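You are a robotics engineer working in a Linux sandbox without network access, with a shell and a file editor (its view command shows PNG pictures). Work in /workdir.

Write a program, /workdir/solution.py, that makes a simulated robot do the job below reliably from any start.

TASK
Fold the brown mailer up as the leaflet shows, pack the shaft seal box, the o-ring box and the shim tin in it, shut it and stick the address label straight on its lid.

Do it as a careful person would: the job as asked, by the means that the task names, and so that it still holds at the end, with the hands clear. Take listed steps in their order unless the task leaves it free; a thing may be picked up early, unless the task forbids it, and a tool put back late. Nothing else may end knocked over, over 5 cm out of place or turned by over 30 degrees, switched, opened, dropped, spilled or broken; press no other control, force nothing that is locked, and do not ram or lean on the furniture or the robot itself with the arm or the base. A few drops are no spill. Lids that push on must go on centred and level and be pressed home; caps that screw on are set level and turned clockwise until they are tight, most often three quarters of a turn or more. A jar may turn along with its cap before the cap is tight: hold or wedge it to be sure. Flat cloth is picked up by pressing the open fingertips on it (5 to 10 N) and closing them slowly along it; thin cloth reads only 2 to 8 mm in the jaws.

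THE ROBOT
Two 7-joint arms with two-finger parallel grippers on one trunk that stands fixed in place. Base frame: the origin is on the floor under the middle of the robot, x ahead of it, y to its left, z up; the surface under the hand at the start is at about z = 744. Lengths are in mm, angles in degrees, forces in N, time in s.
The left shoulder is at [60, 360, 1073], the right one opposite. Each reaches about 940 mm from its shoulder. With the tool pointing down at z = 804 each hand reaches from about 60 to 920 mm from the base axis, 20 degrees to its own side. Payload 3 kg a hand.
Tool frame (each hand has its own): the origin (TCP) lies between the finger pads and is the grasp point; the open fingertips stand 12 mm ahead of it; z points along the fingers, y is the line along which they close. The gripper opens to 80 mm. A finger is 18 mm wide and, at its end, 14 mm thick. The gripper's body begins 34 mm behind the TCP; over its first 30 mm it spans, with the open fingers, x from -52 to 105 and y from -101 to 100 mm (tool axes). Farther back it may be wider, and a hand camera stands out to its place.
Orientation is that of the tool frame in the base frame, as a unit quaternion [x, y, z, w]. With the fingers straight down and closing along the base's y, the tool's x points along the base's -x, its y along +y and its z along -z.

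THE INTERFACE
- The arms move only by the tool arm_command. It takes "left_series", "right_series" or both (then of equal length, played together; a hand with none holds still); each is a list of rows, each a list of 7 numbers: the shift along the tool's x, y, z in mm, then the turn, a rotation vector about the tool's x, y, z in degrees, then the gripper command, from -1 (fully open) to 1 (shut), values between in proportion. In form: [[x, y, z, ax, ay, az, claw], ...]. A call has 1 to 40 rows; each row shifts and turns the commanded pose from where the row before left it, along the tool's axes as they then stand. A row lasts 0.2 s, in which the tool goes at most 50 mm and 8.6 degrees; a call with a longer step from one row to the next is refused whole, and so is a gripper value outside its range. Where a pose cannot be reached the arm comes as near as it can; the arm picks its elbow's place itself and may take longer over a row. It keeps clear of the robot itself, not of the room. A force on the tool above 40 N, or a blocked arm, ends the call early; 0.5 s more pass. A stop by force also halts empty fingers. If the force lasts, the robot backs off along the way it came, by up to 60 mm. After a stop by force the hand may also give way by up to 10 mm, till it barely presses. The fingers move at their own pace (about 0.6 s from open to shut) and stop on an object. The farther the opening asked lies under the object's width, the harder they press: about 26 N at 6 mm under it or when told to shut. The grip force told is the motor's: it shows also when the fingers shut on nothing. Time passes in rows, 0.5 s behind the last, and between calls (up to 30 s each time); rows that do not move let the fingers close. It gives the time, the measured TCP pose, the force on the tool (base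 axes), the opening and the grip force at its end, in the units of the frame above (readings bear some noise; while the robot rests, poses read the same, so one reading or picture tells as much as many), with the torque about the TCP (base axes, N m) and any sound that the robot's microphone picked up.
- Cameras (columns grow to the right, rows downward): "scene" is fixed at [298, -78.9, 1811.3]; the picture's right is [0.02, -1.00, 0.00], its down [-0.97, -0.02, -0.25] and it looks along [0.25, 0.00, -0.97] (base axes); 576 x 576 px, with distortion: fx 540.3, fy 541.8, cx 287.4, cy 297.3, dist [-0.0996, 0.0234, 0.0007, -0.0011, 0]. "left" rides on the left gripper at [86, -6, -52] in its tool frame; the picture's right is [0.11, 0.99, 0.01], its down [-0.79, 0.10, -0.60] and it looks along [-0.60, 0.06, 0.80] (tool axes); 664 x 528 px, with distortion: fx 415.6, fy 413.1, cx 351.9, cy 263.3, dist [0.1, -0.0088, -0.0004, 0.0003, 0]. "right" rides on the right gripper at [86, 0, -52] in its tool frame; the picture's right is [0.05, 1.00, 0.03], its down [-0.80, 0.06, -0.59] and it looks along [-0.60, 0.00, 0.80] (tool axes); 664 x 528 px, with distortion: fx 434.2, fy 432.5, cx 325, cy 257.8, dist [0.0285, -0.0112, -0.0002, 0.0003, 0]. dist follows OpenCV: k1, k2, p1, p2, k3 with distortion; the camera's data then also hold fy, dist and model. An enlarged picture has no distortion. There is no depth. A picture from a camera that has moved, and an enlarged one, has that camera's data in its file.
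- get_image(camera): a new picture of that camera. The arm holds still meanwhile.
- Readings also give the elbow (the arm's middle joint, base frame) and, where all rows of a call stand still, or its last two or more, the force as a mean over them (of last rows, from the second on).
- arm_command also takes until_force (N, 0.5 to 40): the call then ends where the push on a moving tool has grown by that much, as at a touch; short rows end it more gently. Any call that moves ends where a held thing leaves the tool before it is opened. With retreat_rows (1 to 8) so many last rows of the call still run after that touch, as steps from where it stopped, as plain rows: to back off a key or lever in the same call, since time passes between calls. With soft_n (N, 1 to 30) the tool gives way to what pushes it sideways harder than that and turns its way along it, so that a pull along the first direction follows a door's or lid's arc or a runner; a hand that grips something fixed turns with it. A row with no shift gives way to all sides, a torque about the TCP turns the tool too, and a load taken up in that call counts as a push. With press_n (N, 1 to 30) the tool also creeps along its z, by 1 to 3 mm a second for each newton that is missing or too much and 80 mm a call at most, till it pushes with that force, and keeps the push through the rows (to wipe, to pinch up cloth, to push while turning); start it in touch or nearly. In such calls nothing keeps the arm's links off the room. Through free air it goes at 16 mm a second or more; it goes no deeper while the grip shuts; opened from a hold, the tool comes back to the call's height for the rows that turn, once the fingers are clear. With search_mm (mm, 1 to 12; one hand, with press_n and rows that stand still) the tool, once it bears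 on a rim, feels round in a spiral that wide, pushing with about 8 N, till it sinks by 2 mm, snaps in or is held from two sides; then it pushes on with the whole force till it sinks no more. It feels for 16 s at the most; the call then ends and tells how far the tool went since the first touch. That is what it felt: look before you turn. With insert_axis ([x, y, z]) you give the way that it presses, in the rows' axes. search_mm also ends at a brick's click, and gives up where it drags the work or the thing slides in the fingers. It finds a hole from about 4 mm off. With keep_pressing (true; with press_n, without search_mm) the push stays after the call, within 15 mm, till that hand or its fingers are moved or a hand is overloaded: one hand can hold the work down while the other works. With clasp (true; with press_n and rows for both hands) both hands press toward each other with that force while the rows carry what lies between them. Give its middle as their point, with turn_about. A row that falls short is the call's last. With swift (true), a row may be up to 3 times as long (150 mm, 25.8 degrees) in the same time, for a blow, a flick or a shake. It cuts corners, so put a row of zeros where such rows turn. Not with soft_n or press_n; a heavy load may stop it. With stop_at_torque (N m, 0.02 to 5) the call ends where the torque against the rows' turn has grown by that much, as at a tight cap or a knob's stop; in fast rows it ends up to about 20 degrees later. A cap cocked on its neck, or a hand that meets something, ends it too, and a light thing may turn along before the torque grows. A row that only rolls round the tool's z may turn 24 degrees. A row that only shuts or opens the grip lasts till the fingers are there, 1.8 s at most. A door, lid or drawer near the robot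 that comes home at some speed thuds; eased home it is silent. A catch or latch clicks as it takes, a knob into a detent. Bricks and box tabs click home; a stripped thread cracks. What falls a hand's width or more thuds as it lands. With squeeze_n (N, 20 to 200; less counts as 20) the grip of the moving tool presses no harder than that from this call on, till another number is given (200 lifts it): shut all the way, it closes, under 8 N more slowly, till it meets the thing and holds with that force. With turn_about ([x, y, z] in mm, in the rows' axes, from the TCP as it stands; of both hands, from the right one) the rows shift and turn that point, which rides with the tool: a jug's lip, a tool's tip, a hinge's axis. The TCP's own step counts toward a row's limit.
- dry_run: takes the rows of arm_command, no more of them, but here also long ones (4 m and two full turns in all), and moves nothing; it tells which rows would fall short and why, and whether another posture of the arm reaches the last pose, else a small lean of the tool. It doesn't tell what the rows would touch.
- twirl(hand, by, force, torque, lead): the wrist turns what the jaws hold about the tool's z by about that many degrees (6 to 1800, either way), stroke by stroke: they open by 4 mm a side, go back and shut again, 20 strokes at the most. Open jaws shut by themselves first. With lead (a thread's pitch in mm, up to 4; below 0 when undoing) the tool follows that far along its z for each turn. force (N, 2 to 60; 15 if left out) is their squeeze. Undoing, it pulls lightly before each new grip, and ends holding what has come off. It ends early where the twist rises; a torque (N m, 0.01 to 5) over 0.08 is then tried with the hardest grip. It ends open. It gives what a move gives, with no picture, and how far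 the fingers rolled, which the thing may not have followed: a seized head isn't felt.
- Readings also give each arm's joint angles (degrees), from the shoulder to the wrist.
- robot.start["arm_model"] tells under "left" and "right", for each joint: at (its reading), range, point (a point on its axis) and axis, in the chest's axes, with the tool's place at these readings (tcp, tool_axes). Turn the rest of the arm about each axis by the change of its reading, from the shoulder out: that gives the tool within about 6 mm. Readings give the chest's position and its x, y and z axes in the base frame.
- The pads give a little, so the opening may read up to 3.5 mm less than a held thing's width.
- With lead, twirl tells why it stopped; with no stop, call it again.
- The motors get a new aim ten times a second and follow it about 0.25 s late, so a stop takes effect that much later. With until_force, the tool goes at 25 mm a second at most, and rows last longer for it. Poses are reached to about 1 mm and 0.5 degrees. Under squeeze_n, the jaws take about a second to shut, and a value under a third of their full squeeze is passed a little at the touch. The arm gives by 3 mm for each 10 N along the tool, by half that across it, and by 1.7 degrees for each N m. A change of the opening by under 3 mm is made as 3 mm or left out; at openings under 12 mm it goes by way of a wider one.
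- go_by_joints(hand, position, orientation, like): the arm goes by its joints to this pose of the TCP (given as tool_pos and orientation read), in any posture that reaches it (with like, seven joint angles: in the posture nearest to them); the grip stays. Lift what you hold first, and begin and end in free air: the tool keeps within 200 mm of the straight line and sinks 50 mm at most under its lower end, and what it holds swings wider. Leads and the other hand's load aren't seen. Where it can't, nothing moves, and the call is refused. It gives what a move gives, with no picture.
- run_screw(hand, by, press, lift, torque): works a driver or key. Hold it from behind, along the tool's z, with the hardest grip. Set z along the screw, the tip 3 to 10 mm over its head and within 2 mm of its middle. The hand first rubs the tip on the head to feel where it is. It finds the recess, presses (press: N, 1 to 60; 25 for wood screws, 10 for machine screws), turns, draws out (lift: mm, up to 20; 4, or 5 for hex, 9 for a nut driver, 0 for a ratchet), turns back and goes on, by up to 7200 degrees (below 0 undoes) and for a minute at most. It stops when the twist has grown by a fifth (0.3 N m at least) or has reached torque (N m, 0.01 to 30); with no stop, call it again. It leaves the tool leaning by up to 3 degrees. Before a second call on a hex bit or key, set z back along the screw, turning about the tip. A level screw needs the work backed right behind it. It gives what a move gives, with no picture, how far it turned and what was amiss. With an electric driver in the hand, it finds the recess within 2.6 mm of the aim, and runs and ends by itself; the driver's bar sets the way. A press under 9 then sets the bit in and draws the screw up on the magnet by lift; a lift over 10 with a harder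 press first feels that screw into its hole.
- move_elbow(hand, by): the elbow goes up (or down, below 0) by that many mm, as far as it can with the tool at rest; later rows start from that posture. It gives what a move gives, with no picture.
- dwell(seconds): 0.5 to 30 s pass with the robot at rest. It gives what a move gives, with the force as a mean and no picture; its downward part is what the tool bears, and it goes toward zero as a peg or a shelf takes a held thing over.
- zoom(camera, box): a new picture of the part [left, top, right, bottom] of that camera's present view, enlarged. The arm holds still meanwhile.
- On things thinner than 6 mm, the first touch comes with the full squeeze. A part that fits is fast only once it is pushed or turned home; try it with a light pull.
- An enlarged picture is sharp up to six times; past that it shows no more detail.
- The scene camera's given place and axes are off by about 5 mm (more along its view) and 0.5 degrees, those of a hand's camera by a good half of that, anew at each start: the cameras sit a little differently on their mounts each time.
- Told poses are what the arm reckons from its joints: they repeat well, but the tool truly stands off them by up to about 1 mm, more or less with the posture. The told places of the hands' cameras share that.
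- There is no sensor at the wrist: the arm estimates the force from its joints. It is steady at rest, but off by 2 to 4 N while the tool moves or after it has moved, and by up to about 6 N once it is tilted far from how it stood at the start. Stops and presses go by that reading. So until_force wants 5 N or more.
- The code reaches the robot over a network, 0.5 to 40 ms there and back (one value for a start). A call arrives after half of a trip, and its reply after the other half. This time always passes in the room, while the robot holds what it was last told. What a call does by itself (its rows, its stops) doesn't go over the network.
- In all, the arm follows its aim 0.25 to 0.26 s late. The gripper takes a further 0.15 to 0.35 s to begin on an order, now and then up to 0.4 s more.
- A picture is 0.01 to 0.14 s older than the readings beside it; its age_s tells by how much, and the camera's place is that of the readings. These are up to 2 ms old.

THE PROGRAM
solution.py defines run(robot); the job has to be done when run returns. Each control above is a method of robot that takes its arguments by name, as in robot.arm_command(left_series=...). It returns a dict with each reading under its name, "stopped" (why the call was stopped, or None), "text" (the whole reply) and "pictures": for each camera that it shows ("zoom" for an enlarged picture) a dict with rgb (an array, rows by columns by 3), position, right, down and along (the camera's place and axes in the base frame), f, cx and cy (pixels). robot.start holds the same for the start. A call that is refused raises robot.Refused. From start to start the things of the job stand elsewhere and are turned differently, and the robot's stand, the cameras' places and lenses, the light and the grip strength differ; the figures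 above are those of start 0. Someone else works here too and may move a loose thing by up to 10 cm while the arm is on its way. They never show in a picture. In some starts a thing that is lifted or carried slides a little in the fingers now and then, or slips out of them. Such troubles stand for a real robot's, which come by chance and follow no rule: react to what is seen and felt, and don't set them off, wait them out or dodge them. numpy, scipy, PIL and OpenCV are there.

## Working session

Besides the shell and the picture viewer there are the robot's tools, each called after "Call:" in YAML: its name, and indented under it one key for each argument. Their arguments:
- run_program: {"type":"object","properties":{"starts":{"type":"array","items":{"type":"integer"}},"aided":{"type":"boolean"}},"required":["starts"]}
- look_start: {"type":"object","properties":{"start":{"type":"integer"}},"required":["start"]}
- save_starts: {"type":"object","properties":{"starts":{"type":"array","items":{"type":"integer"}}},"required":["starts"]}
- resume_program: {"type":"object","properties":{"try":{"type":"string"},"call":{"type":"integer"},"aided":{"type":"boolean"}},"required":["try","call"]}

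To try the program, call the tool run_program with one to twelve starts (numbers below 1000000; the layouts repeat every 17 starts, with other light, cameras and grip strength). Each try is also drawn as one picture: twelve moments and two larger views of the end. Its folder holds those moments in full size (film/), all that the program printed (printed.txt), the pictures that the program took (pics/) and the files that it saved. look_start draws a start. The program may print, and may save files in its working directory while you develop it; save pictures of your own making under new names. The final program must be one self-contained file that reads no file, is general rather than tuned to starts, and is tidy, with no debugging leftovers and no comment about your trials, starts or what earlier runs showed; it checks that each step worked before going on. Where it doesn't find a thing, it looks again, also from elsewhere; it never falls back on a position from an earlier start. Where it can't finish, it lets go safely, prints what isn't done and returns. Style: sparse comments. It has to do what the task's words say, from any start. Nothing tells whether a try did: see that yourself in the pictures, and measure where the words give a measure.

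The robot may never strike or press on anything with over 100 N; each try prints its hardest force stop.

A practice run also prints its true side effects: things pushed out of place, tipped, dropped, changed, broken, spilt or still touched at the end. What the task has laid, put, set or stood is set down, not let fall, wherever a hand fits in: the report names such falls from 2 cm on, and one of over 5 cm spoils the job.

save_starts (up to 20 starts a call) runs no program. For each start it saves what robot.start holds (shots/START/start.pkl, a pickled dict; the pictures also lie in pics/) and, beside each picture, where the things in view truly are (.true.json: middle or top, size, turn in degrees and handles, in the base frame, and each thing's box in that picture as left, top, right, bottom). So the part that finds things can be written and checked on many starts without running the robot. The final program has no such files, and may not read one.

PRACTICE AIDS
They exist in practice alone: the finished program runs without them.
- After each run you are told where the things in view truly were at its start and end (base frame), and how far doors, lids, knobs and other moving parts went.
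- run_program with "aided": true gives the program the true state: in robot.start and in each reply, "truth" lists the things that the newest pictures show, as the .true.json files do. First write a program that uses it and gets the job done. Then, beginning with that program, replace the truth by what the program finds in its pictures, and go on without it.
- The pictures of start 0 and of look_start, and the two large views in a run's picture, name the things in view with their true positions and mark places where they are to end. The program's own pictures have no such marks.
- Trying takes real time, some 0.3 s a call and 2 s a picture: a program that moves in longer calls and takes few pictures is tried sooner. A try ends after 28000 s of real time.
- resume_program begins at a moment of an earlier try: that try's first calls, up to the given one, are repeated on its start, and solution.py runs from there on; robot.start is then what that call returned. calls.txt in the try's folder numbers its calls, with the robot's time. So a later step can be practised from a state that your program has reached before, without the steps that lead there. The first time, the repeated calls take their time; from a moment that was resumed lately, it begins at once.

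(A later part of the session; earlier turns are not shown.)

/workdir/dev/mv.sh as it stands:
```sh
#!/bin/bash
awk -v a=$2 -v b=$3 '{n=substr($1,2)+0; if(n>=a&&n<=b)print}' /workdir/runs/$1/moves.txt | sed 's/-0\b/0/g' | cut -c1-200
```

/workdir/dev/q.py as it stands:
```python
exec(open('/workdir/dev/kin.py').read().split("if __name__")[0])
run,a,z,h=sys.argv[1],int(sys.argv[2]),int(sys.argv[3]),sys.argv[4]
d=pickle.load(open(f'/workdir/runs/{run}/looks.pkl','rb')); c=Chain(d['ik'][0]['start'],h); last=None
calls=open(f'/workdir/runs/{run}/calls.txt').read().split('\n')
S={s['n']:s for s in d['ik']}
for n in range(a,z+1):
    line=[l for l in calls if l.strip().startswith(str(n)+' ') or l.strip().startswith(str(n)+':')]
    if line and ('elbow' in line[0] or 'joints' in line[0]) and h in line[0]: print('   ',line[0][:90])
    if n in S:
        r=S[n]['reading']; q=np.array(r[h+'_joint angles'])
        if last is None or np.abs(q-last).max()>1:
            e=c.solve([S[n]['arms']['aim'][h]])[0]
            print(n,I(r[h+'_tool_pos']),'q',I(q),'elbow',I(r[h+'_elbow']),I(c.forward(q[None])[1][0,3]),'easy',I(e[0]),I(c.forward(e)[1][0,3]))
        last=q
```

```bash
cd /workdir && cat src/f_job.py
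```

```text
# ---------------------------------------------------------------- the job

def slide(bench, route):
    """Slides the flat blank, caged between two fingertips, as far along the route as one cage reaches."""
    arms, options = bench.arms, []
    cameras = [cs(angle) for angle in range(0, 360, 30)]

    def worth(cost):
        count = np.argmax(np.r_[cost, np.inf] > max(16, min(cost[0] + 4, 25)))
        return count - 0.1 * cost[:max(count, 1)].mean(), count

    for cage in CAGES:
        tips = {}
        for h, corner in zip(HANDS, cage):
            tips[h] = corner, max(cameras, key=lambda camera: worth(
                arms.strain({h: route @ cage_tip(corner, camera, 2)}, {h: 0})[0]
                + 3 - 3 * OUTWARD[h] * route[:, 1, :2] @ camera))
        tools = {h: route @ cage_tip(*tips[h], 2) for h in HANDS}
        cost = arms.strain(tools, dict.fromkeys(HANDS, 0))[0]
        cost += 60 * (0.6 - unit((tools["left"] - tools["right"])[:, :3, 3])[:, 1]).clip(0)
        options.append((worth(cost), tips))
    (_, count), tips = max(options, key=lambda option: option[0])
    require(count > 1, "there is no way to slide the blank")

    def at(frames, play, height):
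        return {h: up(np.reshape(frames, (-1, 4, 4)) @ cage_tip(*tips[h], play), height + felt[h]) for h in HANDS}

    felt = dict.fromkeys(HANDS, 0)
    bench.make_room(np.vstack([hand_balls(T, 0) for T in at(route[:count], 7, 0).values()]), 12)
    bench.stand_back()
    for h, T in at(route[0], 7, 50).items():
        bench.travel(h, T[0], 0)
    bench.look()
    if np.abs(np.concatenate(step(bench.M, route[0]))).max() > 6:
        return
    felt = arms.feel({h: T[0] for h, T in at(bench.M, 7, 0).items()})
    felt = {h: min(rise, 1.5) for h, rise in felt.items()}
    arms.move(at(bench.M, 7, 1.3), mm=3, rest=1)
    arms.move(at([bench.M, *route[1:count]], 2, 1.3), mm=5, deg=2)
    bench.M = route[count - 1]
    arms.move(at(bench.M, 6, 2), mm=3)
    arms.move(at(bench.M, 6, 30), mm=15)
    bench.stand_back()
    bench.look()


def raise_front_wall(bench):
    script = front_script(128)
    plans = []
    for side in (1, -1):
        lip = pose((55 * side, -121.5, 0))
        places = [bench.table @ level(-25, y, 1.5, yaw) @ inv(lip) for y in range(-300, 400, 20)
                  for yaw in (-100, -90, -80)]
        moments = key_moments(script, side) + key_moments([work(cage_tip((1, -1), (1, 0), 2))], side)
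        plans.append((*bench.best_place(moments, [M for M in places if M[1, 3] > -130]), side, lip, moments))
    goal, _, side, lip, moments = min(plans, key=lambda plan: plan[1])
    for _ in range(6):
        offset, turn = step(bench.M, goal)
        if np.linalg.norm(offset) < 15 and abs(turn[2]) < 5 and -35 < bench.depth((bench.M @ lip)[:3, 3]) < -18:
            break
        route = bench.route(goal @ pose(4 * unit(-step(goal, bench.M)[0] * [1, 1, 0])))  # the cage has some play
        bench.clear_for(route, moments, 40)
        slide(bench, route)
    else:
        raise Trouble("the blank does not come to the table's edge")
    crew = Crew(bench, side)
    bench.stand_back()
    with crew.folding({"front": (75, 0, 110)}):
        crew.play(script)
    require(bench.folds["front"] > 60, "the front wall does not stand")


def easier_crew(bench, grip, script, sequels=([],)):
    """The crew for a script, and the one of some sets of later moments that goes best with it."""
    def cost(crew, later):
        moments = key_moments([hold(grip)] + script, crew.side) + later
        return bench.best_place(moments)[1] + min(crew.reach_cost(grip), 16)

    return min(((Crew(bench, side), later) for side in (1, -1) for later in sequels), key=lambda pair: cost(*pair))


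def raise_back_wall(bench):
    folds = bench.folds
    creasing = {side: key_moments(back_over_script(42, 156), side) for side in (1, -1)}

    def grip():
        return front_grip(folds["front"], lean=-5)

    if folds["back"] < 25:
        crew, later = easier_crew(bench, grip(), back_lift_script(folds["front"]), creasing.values())
        crew.take(grip, back_lift_script(folds["front"]), later)
        with crew.folding({"back": (40, 0, 90)}):
            crew.play(back_lift_script(crew.front))
        require(folds["back"] > 25, "the back wall did not come up")
    crew = Crew(bench, min(creasing, key=lambda side: bench.rate(bench.M[None], creasing[side])[0]))
    with crew.folding({"back": (88, 20, 125), "lid": (4, -15, 50), "front": (folds["front"], 40, 110),
                       ("back ear", 1): (-14,), ("back ear", -1): (-14,)}):
        crew.play(back_over_script(min(folds["back"], 80), 156 if folds["back"] < 65 else 159))
    require(80 < folds["back"] < 108, "the back wall does not stand")


def fold_side(bench, side):
    folds, crew = bench.folds, Crew(bench, side)
    second = folds["rim", -side] > 75
    if folds["rim", side] > 75 and folds["side", side] > 82:
        return
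    foot, front = (-94, 90) if second else (-226, 87)
    plan = ear_script(-1, 88) + ear_script(1, 88) + side_script(front, foot) + roll_script(48)
    plan += lid_back_script(4) if second else lid_forward_script(4)
    crew.take(lambda: front_grip(front), plan, press=4, front=front)
    with crew.folding({"back": (87, 66, 100), "lid": (-12 if second else 4, -35, 25), "tuck": (5, -20, 30),
                       ("front ear", side): (84, 0, 130), ("back ear", side): (84, -16, 130)}):
        if second and folds["lid"] > -6:
            crew.play(lid_back_script(folds["lid"]))
            folds["lid"] = -12
        for end, name, wall in ((-1, "front ear", min(front, 89)), (1, "back ear", min(folds["back"], 90))):
            if folds[name, side] < 65:
                crew.play(ear_script(end, wall))
        if not second:
            crew.play(lid_forward_script(folds["lid"]))
    require(min(folds["front ear", side], folds["back ear", side]) > 65, "an ear is not folded in")
    if folds["side", side] < 28:
        with crew.folding({("side", side): (48, 0, 95)}):
            crew.play(side_script(front, foot))
        require(folds["side", side] > 28, "the side wall did not come up")
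    with crew.folding({"front": (90,), "back": (88,), ("front ear", side): (90,), ("back ear", side): (90,),
                       ("side", side): (90, 30, 95)}):
        bench.arms.heard = ""
        crew.play((roll_script if folds["liner", side] < 35 else reroll_script)(folds["side", side]))
        folds.update({("side", side): 51, ("rim", side): 45, ("liner", side): 65})
        for gap, depth in ((9, 15), (8, 13), (9, 11), (8, 11), (10, 10), (8.5, 10)):
            if "click" not in bench.arms.heard:
                crew.play(lock_script(gap, depth))
        crew.play([work(gap=40), work(astride(12, 120))])
        require("click" in bench.arms.heard, "the side wall's tabs did not click home")
        folds.update({(name, side): 90 for name in ("side", "rim", "liner")})
        crew.play(leave(front_grip(90)))
    require(folds["side", side] > 82, "the side wall is not locked")


def lid_angle(folds):
    return folds["lid"] + folds["back"] - 88


def crease_tuck(bench):
    folds = bench.folds

    def script():
        return tuck_script(lid_angle(folds), folds["tuck"], 134 if folds["tuck"] < 40 else 137)

    crew, _ = easier_crew(bench, SIDE_GRIP, script())
    crew.take(lambda: SIDE_GRIP, script(), press=4)
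    with crew.folding({"lid": (-72, -105, 10), "tuck": (78, 0, 125)}):
        crew.play(script() + leave(SIDE_GRIP))
    require(folds["tuck"] > 65 and folds["lid"] < -50, "the tuck flap is not creased")


def crease_wing(bench, side):
    folds, crew = bench.folds, Crew(bench, side)

    def script():
        return wing_script(lid_angle(folds), 160 if folds["wing", side] < 40 else 165)

    crew.take(lambda: UPRIGHT_GRIP, [hold([SIDE_GRIP, UPRIGHT_GRIP])] * (side > 0) + script(), press=4)
    with crew.folding({"lid": (folds["lid"], -105, -40), ("wing", side): (88, 0, 125)}):
        crew.play(script() + leave(UPRIGHT_GRIP))
    require(folds["wing", side] > 80, "a wing of the lid is not creased")


def make_way(bench, part):
    """Draws the mailer away from a part."""
    toward = unit(apply(inv(bench.M), part.T[:3, 3]) * [1, 1, 0])
    crew = Crew(bench, 1 if toward[0] > 0 else -1)
    places = [bench.M @ pose(-100 * rot(Z, angle) @ toward) for angle in range(-60, 61, 20)]
    crew.carry(lambda: UPRIGHT_GRIP, bench.best_place(crew.approach(UPRIGHT_GRIP), places)[0])
    crew.play(leave(UPRIGHT_GRIP) + [LOOK])


def put_in(bench, part):
    rings, seal, tin = bench.parts
    slots = {rings: (31, 6, 0), seal: (-27, 56.5 - seal.size[:2].mean() / 2, 4),
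             tin: (-27, 55.5 - seal.size[:2].mean() - tin.size[1] / 2, 4)}
    x, y, play = slots[part]
    if not bench.pick(part):
        make_way(bench, part)
        require(bench.pick(part), f"the {part.name} lies too close to the mailer")
    start = part.T @ part.grip
    over = hand((x, y - play, 95))
    height = bench.z + 125
    bench.bring(up(start, 30), mm=25)
    turn = np.mean([90 + wrap(yaw_of(T) - 90) for T in (start, bench.M @ over)])
    aside = hand(apply(bench.M, (-150, -60, 110)), cs(turn))
    bench.bring([up(start, height - start[2, 3]), aside, bench.M @ over], mm=35)
    bench.look()
    bench.bring(bench.M @ np.array([over, hand((x, y - play, 36))]), mm=20)
    bench.bring(bench.M @ np.array([hand((x, y - play, 21.5)), hand((x, y, 21.5))]), mm=5, rest=1)
    bench.release()
    bench.arms.go("left", bench.M @ np.array([hand((x, y, 80)), hand((x, 0, 130))]), mm=25)


def pack(bench, part):
    with suppress(Slipped):
        put_in(bench, part)
    bench.travel("left", bench.gaze(bench.M[:3, 3], -bench.M[:2, 1], -22, 260), 80)
    found = part.find([bench.view("left")], apply(bench.M, 1.5 * Z), (130, 130), lift=1)
    bench.look()
    require(found and (np.abs(apply(inv(bench.M), part.T[:3, 3])[:2]) < (70, 45)).all(),
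            f"the {part.name} is not in the mailer")
    bench.loose.remove(part)


def shut_lid(bench):
    folds, crew = bench.folds, Crew(bench, 1)
    bench.label.grip = side, swivel = label_reach(bench)
    labelling = key_moments(label_script(LABEL_X * side, swivel), side)
    crew.take(lambda: SIDE_GRIP, shut_script(lid_angle(folds)), labelling, press=4)
    with crew.folding({"lid": (90, -70, 92), "back": (90,), "tuck": (90,), ("wing", 1): (90,), ("wing", -1): (90,)}):
        crew.play(shut_script(lid_angle(folds)))
    require(folds["lid"] + folds["back"] > 177, "the lid is not shut")


def label_reach(bench):
    """Which side's hand fetches the label, and how far it turns about its closing line to reach the feeder."""
    swivels, options = np.arange(0, 56, 5), []
    for side, h in ((1, "right"), (-1, "left")):
        chain, cost = bench.arms.chain[h], swivels / 10 - side
        for y, z, away in ((-28, 7, 0), (-28, 7, 50), (0, 100, 0)):
            tools = mirrored([back(label_hand(0, y, z, swivel), away) for swivel in swivels], side)
            q, miss = chain.solve(bench.label.T @ tools)
            balls = chain.balls(q, 46)
            room = np.minimum(clearance(balls, [bench.arms.fixtures["stand"]]), apart(balls, bench.arms.chain[OTHER[h]].shoulder))
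            cost += (18 - chain.slack(q)).clip(0) + miss + (25 - room).clip(0)
            cost += (np.abs(q - chain.EASY).max(1) - 130).clip(0)
        options.append((cost.min(), side, swivels[cost.argmin()]))
    return min(options)[1:]


def peel_label(bench):
    arms, label = bench.arms, bench.label
    bench.stand_back()
    before, views = label.T, []
    for camera in ((0, -1), (-1, -0.5)):
        poses = np.array([bench.gaze(before[:3, 3], camera, lean, 230) for lean in (0, -10, -20, -30)])
        bench.travel("right", poses[np.argmin(arms.strain({"right": poses}, {"right": 80})[0] + np.arange(4))], 80)
        views.append(bench.view("right"))
    require(label.find(views, before[:3, 3], (170, 170), lift=3), "the label is not on its feeder")
    if label.T[:3, 0] @ before[:3, 0] < 0:
        label.T = label.T @ level(0, 0, 0, 180)
    bench.note_feeder()
    if np.linalg.norm(step(before, label.T)[0]) > 30:
        label.grip = label_reach(bench)
    side, swivel = label.grip
    h = HANDS[::-side][WORKER]

    def at(y, z):
        return label.T @ mirrored(label_hand(0, y, z, swivel), side)[0]

    if h == "left":
        bench.travel("right", hand((330, -720, 1070), (-0.34, -0.94)))
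    bench.travel(h, up(back(at(-28, 7), 50), 10), 46)
    del arms.fixtures["label"]
    feeder = arms.fixtures.pop("feeder")
    try:
        arms.go(h, [back(at(-28, 7), 40), at(-28, 7)], mm=12)
        for gap, y, z in ((12, -28, 7), (12, -23, 14), (0, -23, 14)):
            arms.go(h, at(y, z), gap=gap, mm=4, rest=3)
        arms.go(h, at(-3, 64), mm=5, rest=1)
        bench.carried = label
        arms.go(h, at(0, 110), mm=25)
    finally:
        arms.fixtures["feeder"] = feeder


def label_skew(bench, crew, swivel):
    """Shows the label to the other hand's camera and tells how far it sits aside and turned in the jaws."""
    shown = up(label_lay(LABEL_X * crew.side, swivel, 71), 30)
    root = pose(apply(bench.M @ mirrored(shown, crew.side)[0], 12 * Z), bench.M[:3, :3])

    def build(x):
        return bench.label.outline(bench.label.size, root @ pose(R=rot(X, x[4])) @ level(*x[:4]) @ pose(28.5 * Y))

    for camera, lean in (((-0.6, 1), -5), ((-1, 0.4), 5), ((-0.3, 1), 10)):
        crew.play([work(shown, gap=0, far=True),
                   hold(bench.gaze((LABEL_X * crew.side, 8, 125), camera, lean, 320), gap=80, far=True)])
        x, share, count = fit([bench.view(crew.hands[HOLDER])], whiteness, build, (0, 0, 0, 0, -45), (8, 8, 1, 12, 3),
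                              (16, 8, 4, 2))
        if share > 0.5 and count > 20:
            return x[0], x[3]
    bench.carried = None
    raise Trouble("the label is not in the jaws")


def stick_label(bench):
    label = bench.label
    if bench.carried is not label:
        peel_label(bench)
    side, swivel = label.grip
    crew = Crew(bench, side)
    aside, turned = label_skew(bench, crew, swivel)
    crew.play(label_script(side * (LABEL_X - aside), swivel - side * turned))
    bench.carried = None


def check_label(bench):
    bench.stand_back()
    bench.look()
    top, bench.label.colour = apply(bench.M, (LABEL_X, 0, 64.5)), whiteness
    bench.travel("right", bench.gaze(top, (0, -1), -15, 240), 80)
    require(bench.label.find([bench.view(h) for h in HANDS[::-1]], top, (120, 120), lift=1),
            "the label is not seen on the lid")
    offset, turn = step(bench.M, bench.label.T)
    require((np.abs(offset[:2]) < (50, 14)).all() and abs(wrap(turn[2], 180)) < 5, "the label is askew")


def let_go(bench, keep=None):
    arms = bench.arms
    if bench.carried in bench.parts:
        bench.set_down(bench.carried.T)
    if keep is None or bench.carried is not keep:
        for h in HANDS:
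            if arms.gap[h] == 0 and arms.width(h) > 1:
                arms.go(h, gap=arms.width(h) + 20, rest=3, squeeze_n=200)
        bench.stand_back()


def plan(bench):
    return [("find the things", Bench.survey),
            ("raise the front wall", raise_front_wall),
            ("raise the back wall", raise_back_wall),
            ("fold and lock the right side", fold_side, 1),
            ("fold and lock the left side", fold_side, -1),
            ("crease the tuck flap", crease_tuck),
            ("crease the left wing", crease_wing, -1),
            ("crease the right wing", crease_wing, 1),
            *[(f"pack the {part.name}", pack, part) for part in bench.parts],
            ("shut the lid", shut_lid),
            ("stick the label on", stick_label),
            ("see that the label is straight", check_label)]


def persist(bench, name, action, *details):
    """Tries a step until it works, or the same thing has gone wrong three times."""
    troubles = []
    while len(troubles) < 9 and all(troubles.count(trouble) < 3 for trouble in troubles):
        try:
            if troubles:
                let_go(bench, bench.label)
                if bench.table is not None:
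                    bench.look()
            return action(bench, *details)
        except (Trouble, ValueError, bench.robot.Refused) as trouble:
            print(f"Trying to {name}: {trouble}")
            troubles.append(str(trouble))
    raise Stuck


def run(robot):
    bench = Bench(robot)
    steps = plan(bench)
    try:
        while steps:
            persist(bench, *steps[0])
            steps.pop(0)
    except Stuck:
        print("Not done:", "; ".join(name for name, *_ in steps))
    with suppress(Stuck):
        persist(bench, "let go", let_go)
```

```bash
cd /workdir && cat runs/083_start16/log.txt | cut -c1-200 | head -20; dev/mv.sh 083_start16 1 30; python3 dev/q.py 083_start16 8 28 left; python3 dev/q.py 083_start16 8 28 right
```

```text
[0] #0 t0 
  #27 !! a pose is out of reach calibrate go
  #51 !! a pose is out of reach calibrate go
  #78 !! a pose is out of reach calibrate go
NOT DONE
end #81 t140 cpu 10 real 100
#1 go_by_joints L(530,426,1004) f(1,-2,0) g80 j48 r(485,-14,1038) f(0,0,0) g80 j1 M(581,110,742)/-67 t0 
#2  L(480,480,1070) f(2,-2,1) g80 j38 r(485,-14,1038) f(0,1,0) g80 j1 M(581,110,742)/-67 t0 
#3  l(481,479,1070) f(2,0,2) g80 j38 R(481,-479,1069) f(0,-1,0) g80 j-20 M(581,110,742)/-67 t0 
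#4 move_elbow l(480,479,1070) f(2,-1,2) g80 j38 R(481,-479,1069) f(0,-1,0) g80 j-20 M(581,110,742)/-67 t0 
#5 go_by_joints l(480,479,1070) f(0,-2,2) g80 j38 R(480,-480,1070) f(0,1,-1) g80 j41 M(581,110,742)/-67 t0 
#6  L(449,511,1071) f(0,-1,2) g80 j34 R(449,-511,1070) f(-1,1,0) g80 j36 M(581,110,742)/-67 t0 
#7  L(387,573,1069) f(0,-2,1) g80 j25 R(387,-573,1069) f(2,1,-1) g80 j28 M(581,110,742)/-67 t0 
#8  L(200,760,1070) f(0,-1,0) g80 j9 R(200,-760,1070) f(1,0,0) g80 j9 M(581,110,742)/-67 t0 
#10 move_elbow L(200,759,1070) f(2,-1,1) g80 j7 r(200,-760,1070) f(0,0,0) g80 j9 M(581,110,742)/-67 t0 
#11 move_elbow l(200,759,1070) f(1,-2,2) g80 j7 R(200,-760,1070) f(1,0,0) g80 j5 M(581,110,742)/-67 t0 
#12  L(479,481,1070) f(1,-2,2) g80 j41 R(479,-481,1070) f(0,1,0) g80 j43 M(581,110,742)/-67 t0 
#13  L(-309,81,314) f(0,0,3) g80 j34 r(515,-317,324) f(-1,-1,0) g80 j43 M(5,-1,-4)/1 t0 
#14  L(-286,93,311) f(0,0,2) g80 j31 r(515,-317,324) f(-1,0,0) g80 j43 M(5,-1,-4)/1 t0 
#15  l(-287,92,311) f(0,-1,2) g80 j32 R(243,-121,311) f(0,-1,0) g80 j49 M(5,-1,-4)/1 t0 
#19  L(-3,53,285) f(0,-2,2) g80 j43 r(243,-120,311) f(0,0,0) g80 j49 M(5,-1,-4)/1 t0 
#21  L(-21,68,185) f(2,1,2) g80 j48 r(243,-120,311) f(0,0,0) g80 j49 M(5,-1,-4)/1 t0 
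#23  L(-2,82,244) f(1,-1,2) g80 j47 r(243,-121,311) f(0,0,0) g80 j49 M(5,-1,-4)/1 t0 
#25  L(-285,93,311) f(2,0,2) g80 j36 r(243,-120,310) f(0,1,0) g80 j49 M(5,-1,-4)/1 t0 
#26  l(-285,94,311) f(1,-1,0) g80 j36 R(43,22,289) f(0,1,-1) g80 j32 M(5,-1,-4)/1 t0 
#27  l(-285,94,311) f(1,0,2) g80 j36 R(21,35,286) f(0,0,0) g80 j-31 M(5,-1,-4)/1 t0 
#28  L(-285,94,311) f(1,1,3) g80 j36 r(20,35,286) f(1,0,0) g80 j-31 M(5,-1,-4)/1 t0 
#29  l(-284,94,311) f(-1,0,1) g80 j36 R(243,-121,311) f(0,0,0) g80 j33 M(5,-1,-4)/1 t0 
#30 move_elbow l(-285,94,311) f(1,0,1) g80 j36 R(243,-121,311) f(0,1,0) g80 j44 M(5,-1,-4)/1 t0 Traceback (most recent call last):
  File "/workdir/dev/q.py", line 3, in <module>
    d=pickle.load(open(f'/workdir/runs/{run}/looks.pkl','rb')); c=Chain(d['ik'][0]['start'],h); last=None
                                                                        ~~~~~~~^^^
IndexError: list index out of range
Traceback (most recent call last):
  File "/workdir/dev/q.py", line 3, in <module>
    d=pickle.load(open(f'/workdir/runs/{run}/looks.pkl','rb')); c=Chain(d['ik'][0]['start'],h); last=None
                                                                        ~~~~~~~^^^
IndexError: list index out of range
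```

```bash
cd /workdir && cat runs/083_start3/log.txt | sed -E 's/ r[RL][0-9]+\/[0-9]+!//g' | cut -c1-180 | head -70
```

```text
[0] #0 t0 
  #46 feel 1.4 z746.6/747.5
[1] #53 t82 (265,-25,-6) z748.0
  #53 route (557,-10,43) -> (362,-70,-86)
  #60 aside shim tin (562,286,-0) -> (560,500,-0)
  #81 aside shaft seal box (350,300,34) -> (440,500,34)
  #97 STOP row 6 (right hand): 40 N 
  #98 feel 0.4 0.2 z748.0/747.5
  #107 look 0.92 moved(7,-0,2)
  #122 feel 0.5 0.1 z748.0/747.5
  #145 look 0.97 moved(-1,-4,1)
  #148 route (409,-31,-56) -> (362,-71,-86)
  #160 feel -4.0 -0.1 z748.0/747.5
  #168 STOP row 4 (left hand): 40 N 
  #169 STOP row 9 (left hand): 41 N 
  #170 STOP row 9 (left hand): 42 N 
  #171 STOP row 9 (left hand): 43 N 
  #171 !! an arm is blocked slide
  #172 STOP row 3 (left hand): 59 N 
  #173 STOP row 4 (left hand): 46 N 
  #174 STOP row 8 (left hand): 42 N 
  #175 STOP row 9 (left hand): 45 N 
  #175 !! an arm is blocked stand_back travel go
  #182 look 0.05,0.05,0.97 moved(6,-50,-25)
  #218 look 0.97 moved(1,3,-1) F74
[2] #221 t344 
  #221 route (374,-66,-82) -> (410,-20,-90)
  #232 look 0.98 moved(-0,4,0)
  #249 STOP row 20 (left hand): 62 N 
  #251 STOP row 6 (left hand): 40 N 
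  #258 look 0.94 moved(-9,-20,-8) B39
  #282 look 0.94 F70 B91 L4/5
[3] #285 t456 
  #285 route (392,-11,-99) -> (440,40,-60)
  #324 look 0.97 B91/91 L5/4 T7/7 feR84/86 beR84/84
  #334 look 0.96 sR48/48
  #364 !! the side wall's tabs did not click home
  #371 look 0.98 sR50/51
  #374 route (439,41,-60) -> (439,41,-60)
  #394 look 0.98,0.98 B89/90 L7/4 T8 feR84/86 beR100/87!
  #425 !! the side wall's tabs did not click home
  #427 SHORT [('left', '(35,-2,-21,139,-150,-33,103)', 'row 6: joint 6 at its end (1 is at the shoulder); short by 19.0 mm and 1.0 degrees)')]
  #427 !! a pose was out of reach stand_back travel go move <lambda>
  #428 STOP row 4 (left hand): 52 N 
  #433 look 0.05,0.06,0.10,0.22,0.19,0.19 ERR[  7.5 -39.7  -5.6] t41 F86/68! beR100/84! sR51/49
  #437 !! the mailer is not seen as expected
end #437 t728 cpu 73 real 953
```

```bash
cd /workdir && ls runs/083_start16 runs/083_start3; cat dev/q.py; cat dev/hook.py; sed -n 25,30p runs/083_start16/calls.txt | cut -c1-300
```

```text
runs/083_start16:
calls.txt
film
film.png
log.txt
looks.pkl
moves.txt
pics
printed.txt
solution.py
state_0.pkl

runs/083_start3:
calls.txt
film
film.png
log.txt
looks.pkl
moves.txt
pics
printed.txt
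solution.py
state_0.pkl
state_1.pkl
state_2.pkl
state_3.pkl
exec(open('/workdir/dev/kin.py').read().split("if __name__")[0])
run,a,z,h=sys.argv[1],int(sys.argv[2]),int(sys.argv[3]),sys.argv[4]
d=pickle.load(open(f'/workdir/runs/{run}/looks.pkl','rb')); c=Chain(d['ik'][0]['start'],h); last=None
calls=open(f'/workdir/runs/{run}/calls.txt').read().split('\n')
S={s['n']:s for s in d['ik']}
for n in range(a,z+1):
    line=[l for l in calls if l.strip().startswith(str(n)+' ') or l.strip().startswith(str(n)+':')]
    if line and ('elbow' in line[0] or 'joints' in line[0]) and h in line[0]: print('   ',line[0][:90])
    if n in S:
        r=S[n]['reading']; q=np.array(r[h+'_joint angles'])
        if last is None or np.abs(q-last).max()>1:
            e=c.solve([S[n]['arms']['aim'][h]])[0]
            print(n,I(r[h+'_tool_pos']),'q',I(q),'elbow',I(r[h+'_elbow']),I(c.forward(q[None])[1][0,3]),'easy',I(e[0]),I(c.forward(e)[1][0,3]))
        last=q


# ======== development hook ========
import builtins, pickle, base64, traceback, time as _time
np.set_printoptions(precision=1, suppress=True, linewidth=250)
_log = open('log.txt', 'w'); _moves = open('moves.txt', 'w')
def print(*a):
    import sys
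    if str(a[0]).startswith('Trying'): a = ('  #%d !!' % R.n, a[0].split(': ',1)[1], *[f.name for f in traceback.extract_tb(sys.exc_info()[2])][2:-2])
    if str(a[0]).startswith('Not done'): a = ('NOT DONE',)
    builtins.print(*a, file=_log, flush=True)
    if '!!' in str(a[0]):
        FAILS.append(1)
        if len(FAILS) >= MAXFAIL: raise SystemExit
FAILS = []; MAXFAIL = 6
TN = {'front':'front wall','back':'back wall','lid':'lid','tuck':'tuck flap'}; SN = {'front':'F','back':'B','lid':'L','tuck':'T'}
for _s,_n in ((1,'right'),(-1,'left')):
    for a,b,c in (('front ear','front ear','fe'),('back ear','back ear','be'),('wing','lid wing','w'),('side','outer wall','s'),('rim','wall top','r'),('liner','inner wall','i')):
        TN[a,_s] = _n+' '+b; SN[a,_s] = c+_n[0].upper()
class Proxy:
    def __init__(s, robot):
        s.r = robot; s.start = dict(robot.start); s.Refused = robot.Refused; s.n = 0; s.truth = {}; s.t = 0; s.eat(robot.start)
    def eat(s, r):
        t = r.get('truth') or []
        for x in (t['things'] if isinstance(t, dict) else t): s.truth[x['name']] = {**x, 'n': s.n}
        s.t = r.get('time', s.t)
    def __getattr__(s, name):
        def call(**k):
            r = getattr(s.r, name)(**k); s.n += 1; s.eat(r)
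            if r.get('heard') and 'click' not in r['heard']: print('  #%d heard' % s.n, r['heard'])
            if r.get('stopped'): print('  #%d STOP' % s.n, r['stopped'].replace('stopped in ','').replace('the force on the tool passed its limit at ','').split('(the readings')[0].split(';')[0][:100])
            if 'out of reach' in r['text'] and name != 'move_elbow': print('  #%d SHORT' % s.n, [(h, I(r[h+'_joint angles']), r['text'].split(h+' hand out of reach')[1].split('\n')[0].split('(',1)[-1][-90:]) for h in HANDS if h+' hand out of reach' in r['text']])
            if 'left_tool_pos' in r:
                Mi = np.eye(4) if B.M is None else inv(B.M); o = ''
                for h in HANDS:
                    T = pose(r[h+'_tool_pos'], Rotation.from_quat(r[h+'_orientation']).as_matrix())
                    o += ' %s%s f%s g%.0f j%.0f' % (h[0].upper() if h+'_series' in k or k.get('hand')==h else h[0], I(apply(Mi@T, 12*Z)), I(Mi[:3,:3]@r[h+'_ft_force']), r[h+'_grip_width'], B.arms.chain[h].slack(np.array(r[h+'_joint angles'])))
                m = s.truth.get('brown mailer'); f = s.folds(s.n)
                if m and m['n']==s.n: o += ' M%s/%.0f t%s' % (I(apply(Mi, m['centre'])), wrap(m['yaw']+yaw_of(Mi)), m['tilt'])
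                last = getattr(s, 'last', None) if 'last' in s.__dict__ else {}
                o += ' ' + ' '.join('%s%.0f' % (SN[k], v) for k, v in f.items() if abs(v-last.get(k,0)) > 1.5)
                s.last = {**last, **{k:v for k,v in f.items() if abs(v-last.get(k,0)) > 1.5}}
                builtins.print('#%d %s%s' % (s.n, '' if name=='arm_command' else name, o), file=_moves, flush=True)
            return r
        return call
    def folds(s, since):
        return {k: s.truth['brown mailer '+v]['now'] for k, v in TN.items() if s.truth.get('brown mailer '+v, {'n':-9})['n'] >= since}
def I(v): return '(' + ','.join('%.0f' % x for x in v) + ')'
def say(w, *keys):
    A = B.arms; Mi = inv(B.M); f = R.folds(R.n)
    print(w, *['%s%s f%s g%.1f' % (h[0], apply(Mi@A.at(h), 12*Z), I(Mi[:3,:3]@A.reading[h+'_ft_force']), A.width(h)) for h in HANDS if h in keys], *['%s%.1f' % (SN[k], v) for k, v in f.items() if SN[k] in keys], A.reading.get('heard') or '')
def PM(M): return I([*M[:2,3], yaw_of(M)])
LOOKS = []; VIEWS = []
def wrap_method(cls, name):
    def deco(f):
        old = getattr(cls, name); setattr(cls, name, lambda self, *a, **k: f(old, self, *a, **k))
    return deco
@wrap_method(Bench, 'view')
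def _(old, b, *a, **k):
    v = old(b, *a, **k); v.n = R.n; VIEWS.append(dict(n=R.n, camera=v.camera, mount=b.mounts[v.camera], white=b.white[v.camera], balls=v.balls, truth={k:t for k,t in R.truth.items() if not k.startswith('brown mailer ')})); return v
@wrap_method(Bench, 'fit_mailer')
def _(old, b, *a, **k):
    r = old(b, *a, **k); b.shares.append(r[0]); return r
@wrap_method(Bench, 'look')
def _(old, b):
    n0, v0, M0, f0, doubtful = R.n, len(VIEWS), b.M, dict(b.folds), dict(b.doubtful); b.shares = []
    try: old(b)
    finally:
        tf = R.folds(n0); m = R.truth.get('brown mailer'); o = ''
        LOOKS.append(dict(n=n0, views=VIEWS[v0:], M=M0, folds=f0, doubtful=doubtful, z=b.z, true=tf, m=m, behind=[*b.part_bodies(), *b.arms.fixtures.values()][:0], result=(b.M, dict(b.folds))))
        if m and m['n'] >= n0:
            e = np.r_[apply(inv(b.M), m['centre'])[:2], wrap(m['yaw']-yaw_of(b.M))]
            if np.abs(e).max() > 1.5 or m['tilt']: o += ' ERR%s t%s' % (e, m['tilt'])
        mv = np.concatenate(step(M0, b.M))[[0,1,5]]
        if np.abs(mv).max() > 2: o += ' moved' + I(mv)
        for k, v in b.folds.items():
            bad = k in tf and abs(tf[k]-v) > (12 if k[0] in ('rim','liner') else 4)
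            if k in (doubtful or {}) or bad: o += ' %s%.0f' % (SN[k], v) + ('/%.0f' % tf[k] if k in tf else '') + '!'*bool(bad)
        if o or min(b.shares or [0]) < 0.8: print('  #%d look %s%s' % (n0, ','.join('%.2f' % x for x in b.shares), o))
@wrap_method(Thing, 'find')
def _(old, t, views, *a, **k):
    ok = old(t, views, *a, **k); tr = R.truth.get(t.name); o = ''
    if ok and tr:
        e = np.r_[apply(t.T, t.size[2]/2*Z) - tr['centre'], wrap(yaw_of(t.T)-tr['yaw'], t.period or 1e-3)]; es = t.size - tr['size']
        if np.abs(e).max() > 3 or np.abs(es[not t.period:]).max() > 3: o = 'err %s size %s' % (I(e), I(es))
    if o or not ok: print('  #%d find %s %s %s' % (R.n, t.name, ok, o))
    return ok
@wrap_method(Bench, 'route')
def _(old, b, goal):
    if PM(goal) != getattr(b, 'last_goal', ''): print('  #%d route %s -> %s' % (R.n, PM(b.M), PM(goal)))
    b.last_goal = PM(goal); return old(b, goal)
@wrap_method(Bench, 'free_spot')
def _(old, b, part, *a):
    T = old(b, part, *a); print('  #%d aside %s %s -> %s' % (R.n, part.name, PM(part.T), PM(T))); return T
_fit = fit
def fit(views, colour, *a, **k):
    r = _fit(views, colour, *a, **k)
    if colour is whiteness and len(r[0]) == 5: print('  #%d in hand' % R.n, r[0], '%.2f %d' % r[1:], B.label.grip[0], int(B.label.grip[1]))
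    return r
_check_label = check_label
def check_label(b):
    try: _check_label(b)
    finally:
        m, l = R.truth.get('brown mailer'), R.truth.get('address label')
        print('  label', np.concatenate(step(b.M, b.label.T))[[0,1,5]], l and np.concatenate(step(level(*m['centre'], m['yaw']), level(*l['centre'], l['yaw'])))[[0,1,5]])
@wrap_method(Arms, 'feel')
def _(old, a, tools):
    r = old(a, tools); m = R.truth.get('brown mailer'); print('  #%d feel' % R.n, *['%.1f' % v for v in r.values()], 'z%.1f/%s' % (B.z, m and m['centre'][2]-1.5)); return r
IK = []; STEP = [0]
@wrap_method(Arms, 'play')
def _(old, a, paths, options):
    q0 = {h: a.joints(h) for h in paths}
    try: return old(a, paths, options)
    finally:
        if B.table is not None: IK.append({**dump(B), 'step': STEP[0], 'folds': dict(B.folds)})
def dump(b):
    S = {k: getattr(b, k, None) for k in ('mounts','white','z','M','table','folds','first_places')}
    S['lgrip'] = b.label.grip; S['things'] = [(t.T, t.size) for t in b.parts+[b.label]]; S['loose'] = [p in b.loose for p in b.parts]
    S['arms'] = dict(aim=dict(b.arms.aim), gap=dict(b.arms.gap), table=b.arms.table)
    S['fix'] = {k: (v[0].corners, v[1]) for k, v in b.arms.fixtures.items()}
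    S['start'] = {k: R.start[k] for k in ('arm_model','chest position','chest axes')}; S['n'] = R.n
    S['reading'] = {k: v for k, v in b.arms.reading.items() if k not in ('pictures','truth')}
    return S
_persist = persist
def persist(bench, name, *a):
    if name == 'let go': return _persist(bench, name, *a)
    i = [s[0] for s in _plan(bench)].index(name)
    print('[%d] #%d t%.0f' % (i, R.n, R.t), PM(bench.table)+' z%.1f' % bench.z if i==1 else '')
    pickle.dump({**dump(bench), 'step': i}, open('state_%d.pkl' % i, 'wb'))
    STEP[0] = i
    if i > LAST: raise SystemExit
    return _persist(bench, name, *a)
_plan, _run, _Bench = plan, run, Bench
def run(robot):
    global R, B, plan, Bench
    R = Proxy(robot); first = 0
    if STATE:
        S = pickle.loads(base64.b64decode(STATE)); R.n = S['n']; first = S['step']
        R.start = {**S['reading'], **R.start, **S['start']}; R.start['pictures'] = R.get_image(camera='scene')['pictures']
    B = _Bench(R); Bench = lambda robot: B; Bench.survey = _Bench.survey
    if STATE:
        for k in ('mounts','white','z','M','table','folds','first_places'): setattr(B, k, S[k])
        for t, (T, size) in zip(B.parts+[B.label], S['things']): t.T, t.size = T, size
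        B.loose = [p for p, l in zip(B.parts, S['loose']) if l]; B.arms.__dict__.update(S['arms'])
        B.arms.fixtures = {k: (Slab(c[:, :2], c[:,2].min(), c[:,2].max(), 50), T) for k, (c, T) in S['fix'].items()}
        B.bare = [B.view('scene')]; B.label.grip = S.get('lgrip') or label_reach(B)
    plan = lambda b: _plan(b)[first:]
    t0 = _time.time()
    try: _run(R)
    except SystemExit: pass
    except BaseException: print(traceback.format_exc()[-900:])
    print('end #%d t%.0f cpu %.0f real %.0f' % (R.n, R.t, _time.process_time(), _time.time()-t0))
    pickle.dump(dict(looks=LOOKS, views=VIEWS, ik=IK), open('looks.pkl', 'wb'))
25 48.4 s arm_command
26 50.7 s arm_command
27 52.0 s arm_command
28 52.8 s arm_command
29 55.9 s arm_command
30 57.2 s move_elbow
```

```bash
cd /workdir && dev/mv.sh 083_start3 94 99; dev/mv.sh 083_start3 148 182; python3 dev/q.py 083_start3 156 176 left
```

```text
#96  L(100,249,8) f(2,1,0) g0 j38 R(-168,-82,9) f(0,0,2) g0 j44 M(1,0,0)/0 t0 
#97  L(100,249,-1) f(2,1,-1) g0 j39 R(-168,-83,-1) f(0,-1,2) g10 j43 M(1,0,0)/0 t0 
#98  L(101,250,-1) f(1,7,16) g0 j38 R(-168,-82,-1) f(-6,-1,16) g1 j43 M(1,0,0)/0 t0 
#99  L(101,248,1) f(1,1,-1) g0 j39 R(-167,-82,0) f(0,-1,1) g0 j43 M(1,0,0)/0 t0 
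#149  L(-225,217,312) f(-2,0,-1) g80 j32 r(247,-100,311) f(0,0,1) g80 j24 M(0,0,0)/0 t0 
#150  l(-225,217,312) f(-3,0,-1) g80 j32 R(248,-100,311) f(0,0,1) g80 j24 M(0,0,0)/0 t0 
#151  L(-133,55,155) f(-2,0,0) g0 j17 r(248,-101,311) f(-1,0,0) g80 j24 M(0,0,0)/0 t0 
#152 move_elbow L(-134,56,154) f(-2,1,0) g0 j21 r(248,-100,311) f(-1,1,0) g80 j24 M(0,0,0)/0 t0 
#153  L(-160,-81,50) f(-2,1,-1) g0 j13 r(248,-101,311) f(0,0,2) g80 j24 M(0,0,0)/0 t0 
#154 move_elbow L(-160,-80,49) f(-2,1,0) g0 j13 r(248,-100,311) f(0,1,1) g80 j24 M(0,0,0)/0 t0 
#155  l(-161,-80,50) f(-1,1,-1) g0 j13 R(166,85,49) f(0,0,2) g0 j31 M(0,0,0)/0 t0 
#159  L(-160,-80,10) f(-1,0,0) g0 j19 R(166,84,8) f(1,-1,2) g0 j29 M(0,0,0)/0 t0 
#160  L(-160,-80,-5) f(-1,0,0) g0 j22 R(165,85,-2) f(1,-4,14) g0 j28 M(0,0,0)/0 t0 
#161  L(-160,-81,-3) f(-1,1,-1) g0 j21 R(165,85,0) f(0,0,1) g0 j28 M(0,0,0)/0 t0 
#162  L(-166,-71,-3) f(-1,-5,-2) g0 j20 R(177,13,0) f(1,0,0) g0 j14 M(1,-26,0)/-11 t0 
#163 move_elbow l(-166,-71,-3) f(-2,-4,-1) g0 j20 R(177,13,0) f(0,0,1) g0 j18 M(1,-26,0)/-11 t0 
#164  L(-169,-68,-3) f(1,-15,-2) g0 j19 R(179,-6,0) f(-1,0,1) g0 j13 M(0,-33,0)/-15 t0 
#165 move_elbow l(-169,-68,-3) f(1,-15,-1) g0 j19 R(179,-5,-1) f(0,1,1) g0 j16 M(0,-33,0)/-15 t0 
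#166  L(-172,-65,-2) f(0,-35,-2) g0 j18 R(180,-37,-1) f(1,0,1) g0 j9 M(0,-48,0)/-20 t0 
#167 move_elbow l(-172,-65,-2) f(0,-35,-3) g0 j18 R(181,-37,0) f(1,0,1) g0 j11 M(0,-48,0)/-20 t0 
#168  L(-173,-66,-2) f(-2,-1,-1) g0 j17 R(181,-43,0) f(1,0,2) g0 j11 M(0,-51,0)/-22 t0 
#169  L(-173,-65,-2) f(-3,-6,-1) g0 j18 R(182,-48,0) f(1,-1,1) g0 j12 M(-1,-52,0)/-22 t0 
#170  L(-172,-65,-2) f(-3,-5,0) g0 j18 R(181,-49,0) f(0,0,1) g0 j12 M(-1,-54,0)/-22 t0 
#171  L(-173,-64,-2) f(-2,-6,1) g0 j18 R(182,-51,-1) f(0,0,2) g0 j11 M(0,-55,0)/-23 t0 
#172  L(-180,-77,-1) f(-8,-6,7) g29 j16 r(182,-51,-1) f(0,0,2) g0 j11 M(0,-55,0)/-23 t0 
#173  L(-188,-90,1) f(0,1,-1) g39 j13 R(182,-51,-1) f(0,0,0) g0 j11 M(0,-55,0)/-23 t0 
#174  L(-193,-97,4) f(-3,-1,-1) g75 j12 R(182,-51,-1) f(0,0,1) g0 j11 M(0,-55,0)/-23 t0 
#175  L(-193,-97,3) f(-4,-3,-1) g76 j12 R(182,-51,-1) f(0,0,1) g0 j11 M(0,-55,0)/-23 t0 
#176  L(-223,218,310) f(-2,0,0) g80 j30 r(182,-51,-1) f(1,0,0) g0 j11 M(7,-50,0)/-25 t0 
#177  l(-223,218,310) f(-1,1,-1) g80 j30 R(186,-54,17) f(1,0,0) g80 j16 M(7,-50,0)/-25 t0 
#178 move_elbow l(-223,218,310) f(-2,0,-1) g80 j30 R(186,-55,17) f(1,-1,1) g80 j14 M(7,-50,0)/-25 t0 
#179  l(-223,218,310) f(-2,0,0) g80 j30 R(191,-57,36) f(0,0,0) g80 j19 M(7,-50,0)/-25 t0 
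#180 move_elbow l(-223,218,310) f(-3,-1,0) g80 j30 R(191,-58,35) f(1,1,0) g80 j16 M(7,-50,0)/-25 t0 
#181  l(-223,218,310) f(-2,1,0) g80 j30 R(195,-60,53) f(1,0,0) g80 j25 M(7,-50,0)/-25 t0 
#182  l(-223,218,310) f(-2,1,-1) g80 j30 R(248,-102,311) f(0,-1,1) g80 j27 M(7,-50,0)/-25 t0 
159 (253,56,771) q (-25,45,64,152,-85,39,58) elbow (317,397,1271) (317,397,1271) easy (-22,42,62,152,-84,36,58) (311,384,1281)
160 (253,56,756) q (-22,47,60,151,-89,39,60) elbow (326,390,1260) (326,390,1260) easy (-19,44,58,151,-87,36,60) (320,377,1269)
162 (258,66,758) q (-24,46,60,152,-88,39,46) elbow (322,400,1264) (322,400,1264) easy (-22,44,59,152,-88,36,46) (317,390,1272)
164 (258,71,759) q (-25,46,60,153,-89,38,41) elbow (320,404,1265) (320,404,1265) easy (-24,44,59,152,-88,36,41) (316,397,1272)
166 (259,75,759) q (-27,46,60,153,-89,37,31) elbow (320,411,1264) (320,411,1264) easy (-26,44,59,153,-88,36,32) (315,406,1272)
168 (258,75,759) q (-27,46,60,153,-89,37,29) elbow (320,412,1264) (320,413,1264) easy (-26,44,60,153,-88,36,29) (317,406,1269)
169 (259,76,759) q (-27,46,60,153,-88,37,28) elbow (319,412,1265) (319,412,1265) easy (-26,44,60,153,-88,36,28) (317,407,1269)
172 (245,75,761) q (-26,45,60,154,-86,36,26) elbow (318,407,1268) (318,408,1268) easy (-26,45,60,154,-86,36,26) (318,407,1268)
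173 (230,75,762) q (-26,45,61,155,-85,34,25) elbow (318,408,1267) (318,408,1267) easy (-27,46,61,155,-85,35,25) (319,411,1265)
174 (222,74,765) q (-26,45,61,156,-83,34,24) elbow (317,406,1269) (317,406,1269) easy (-27,46,62,156,-84,36,25) (319,411,1265)
176 (464,279,1071) q (-102,68,115,146,-45,67,-34) elbow (77,650,1222) (76,650,1222) easy (-101,70,115,146,-47,68,-33) (77,655,1213)
```

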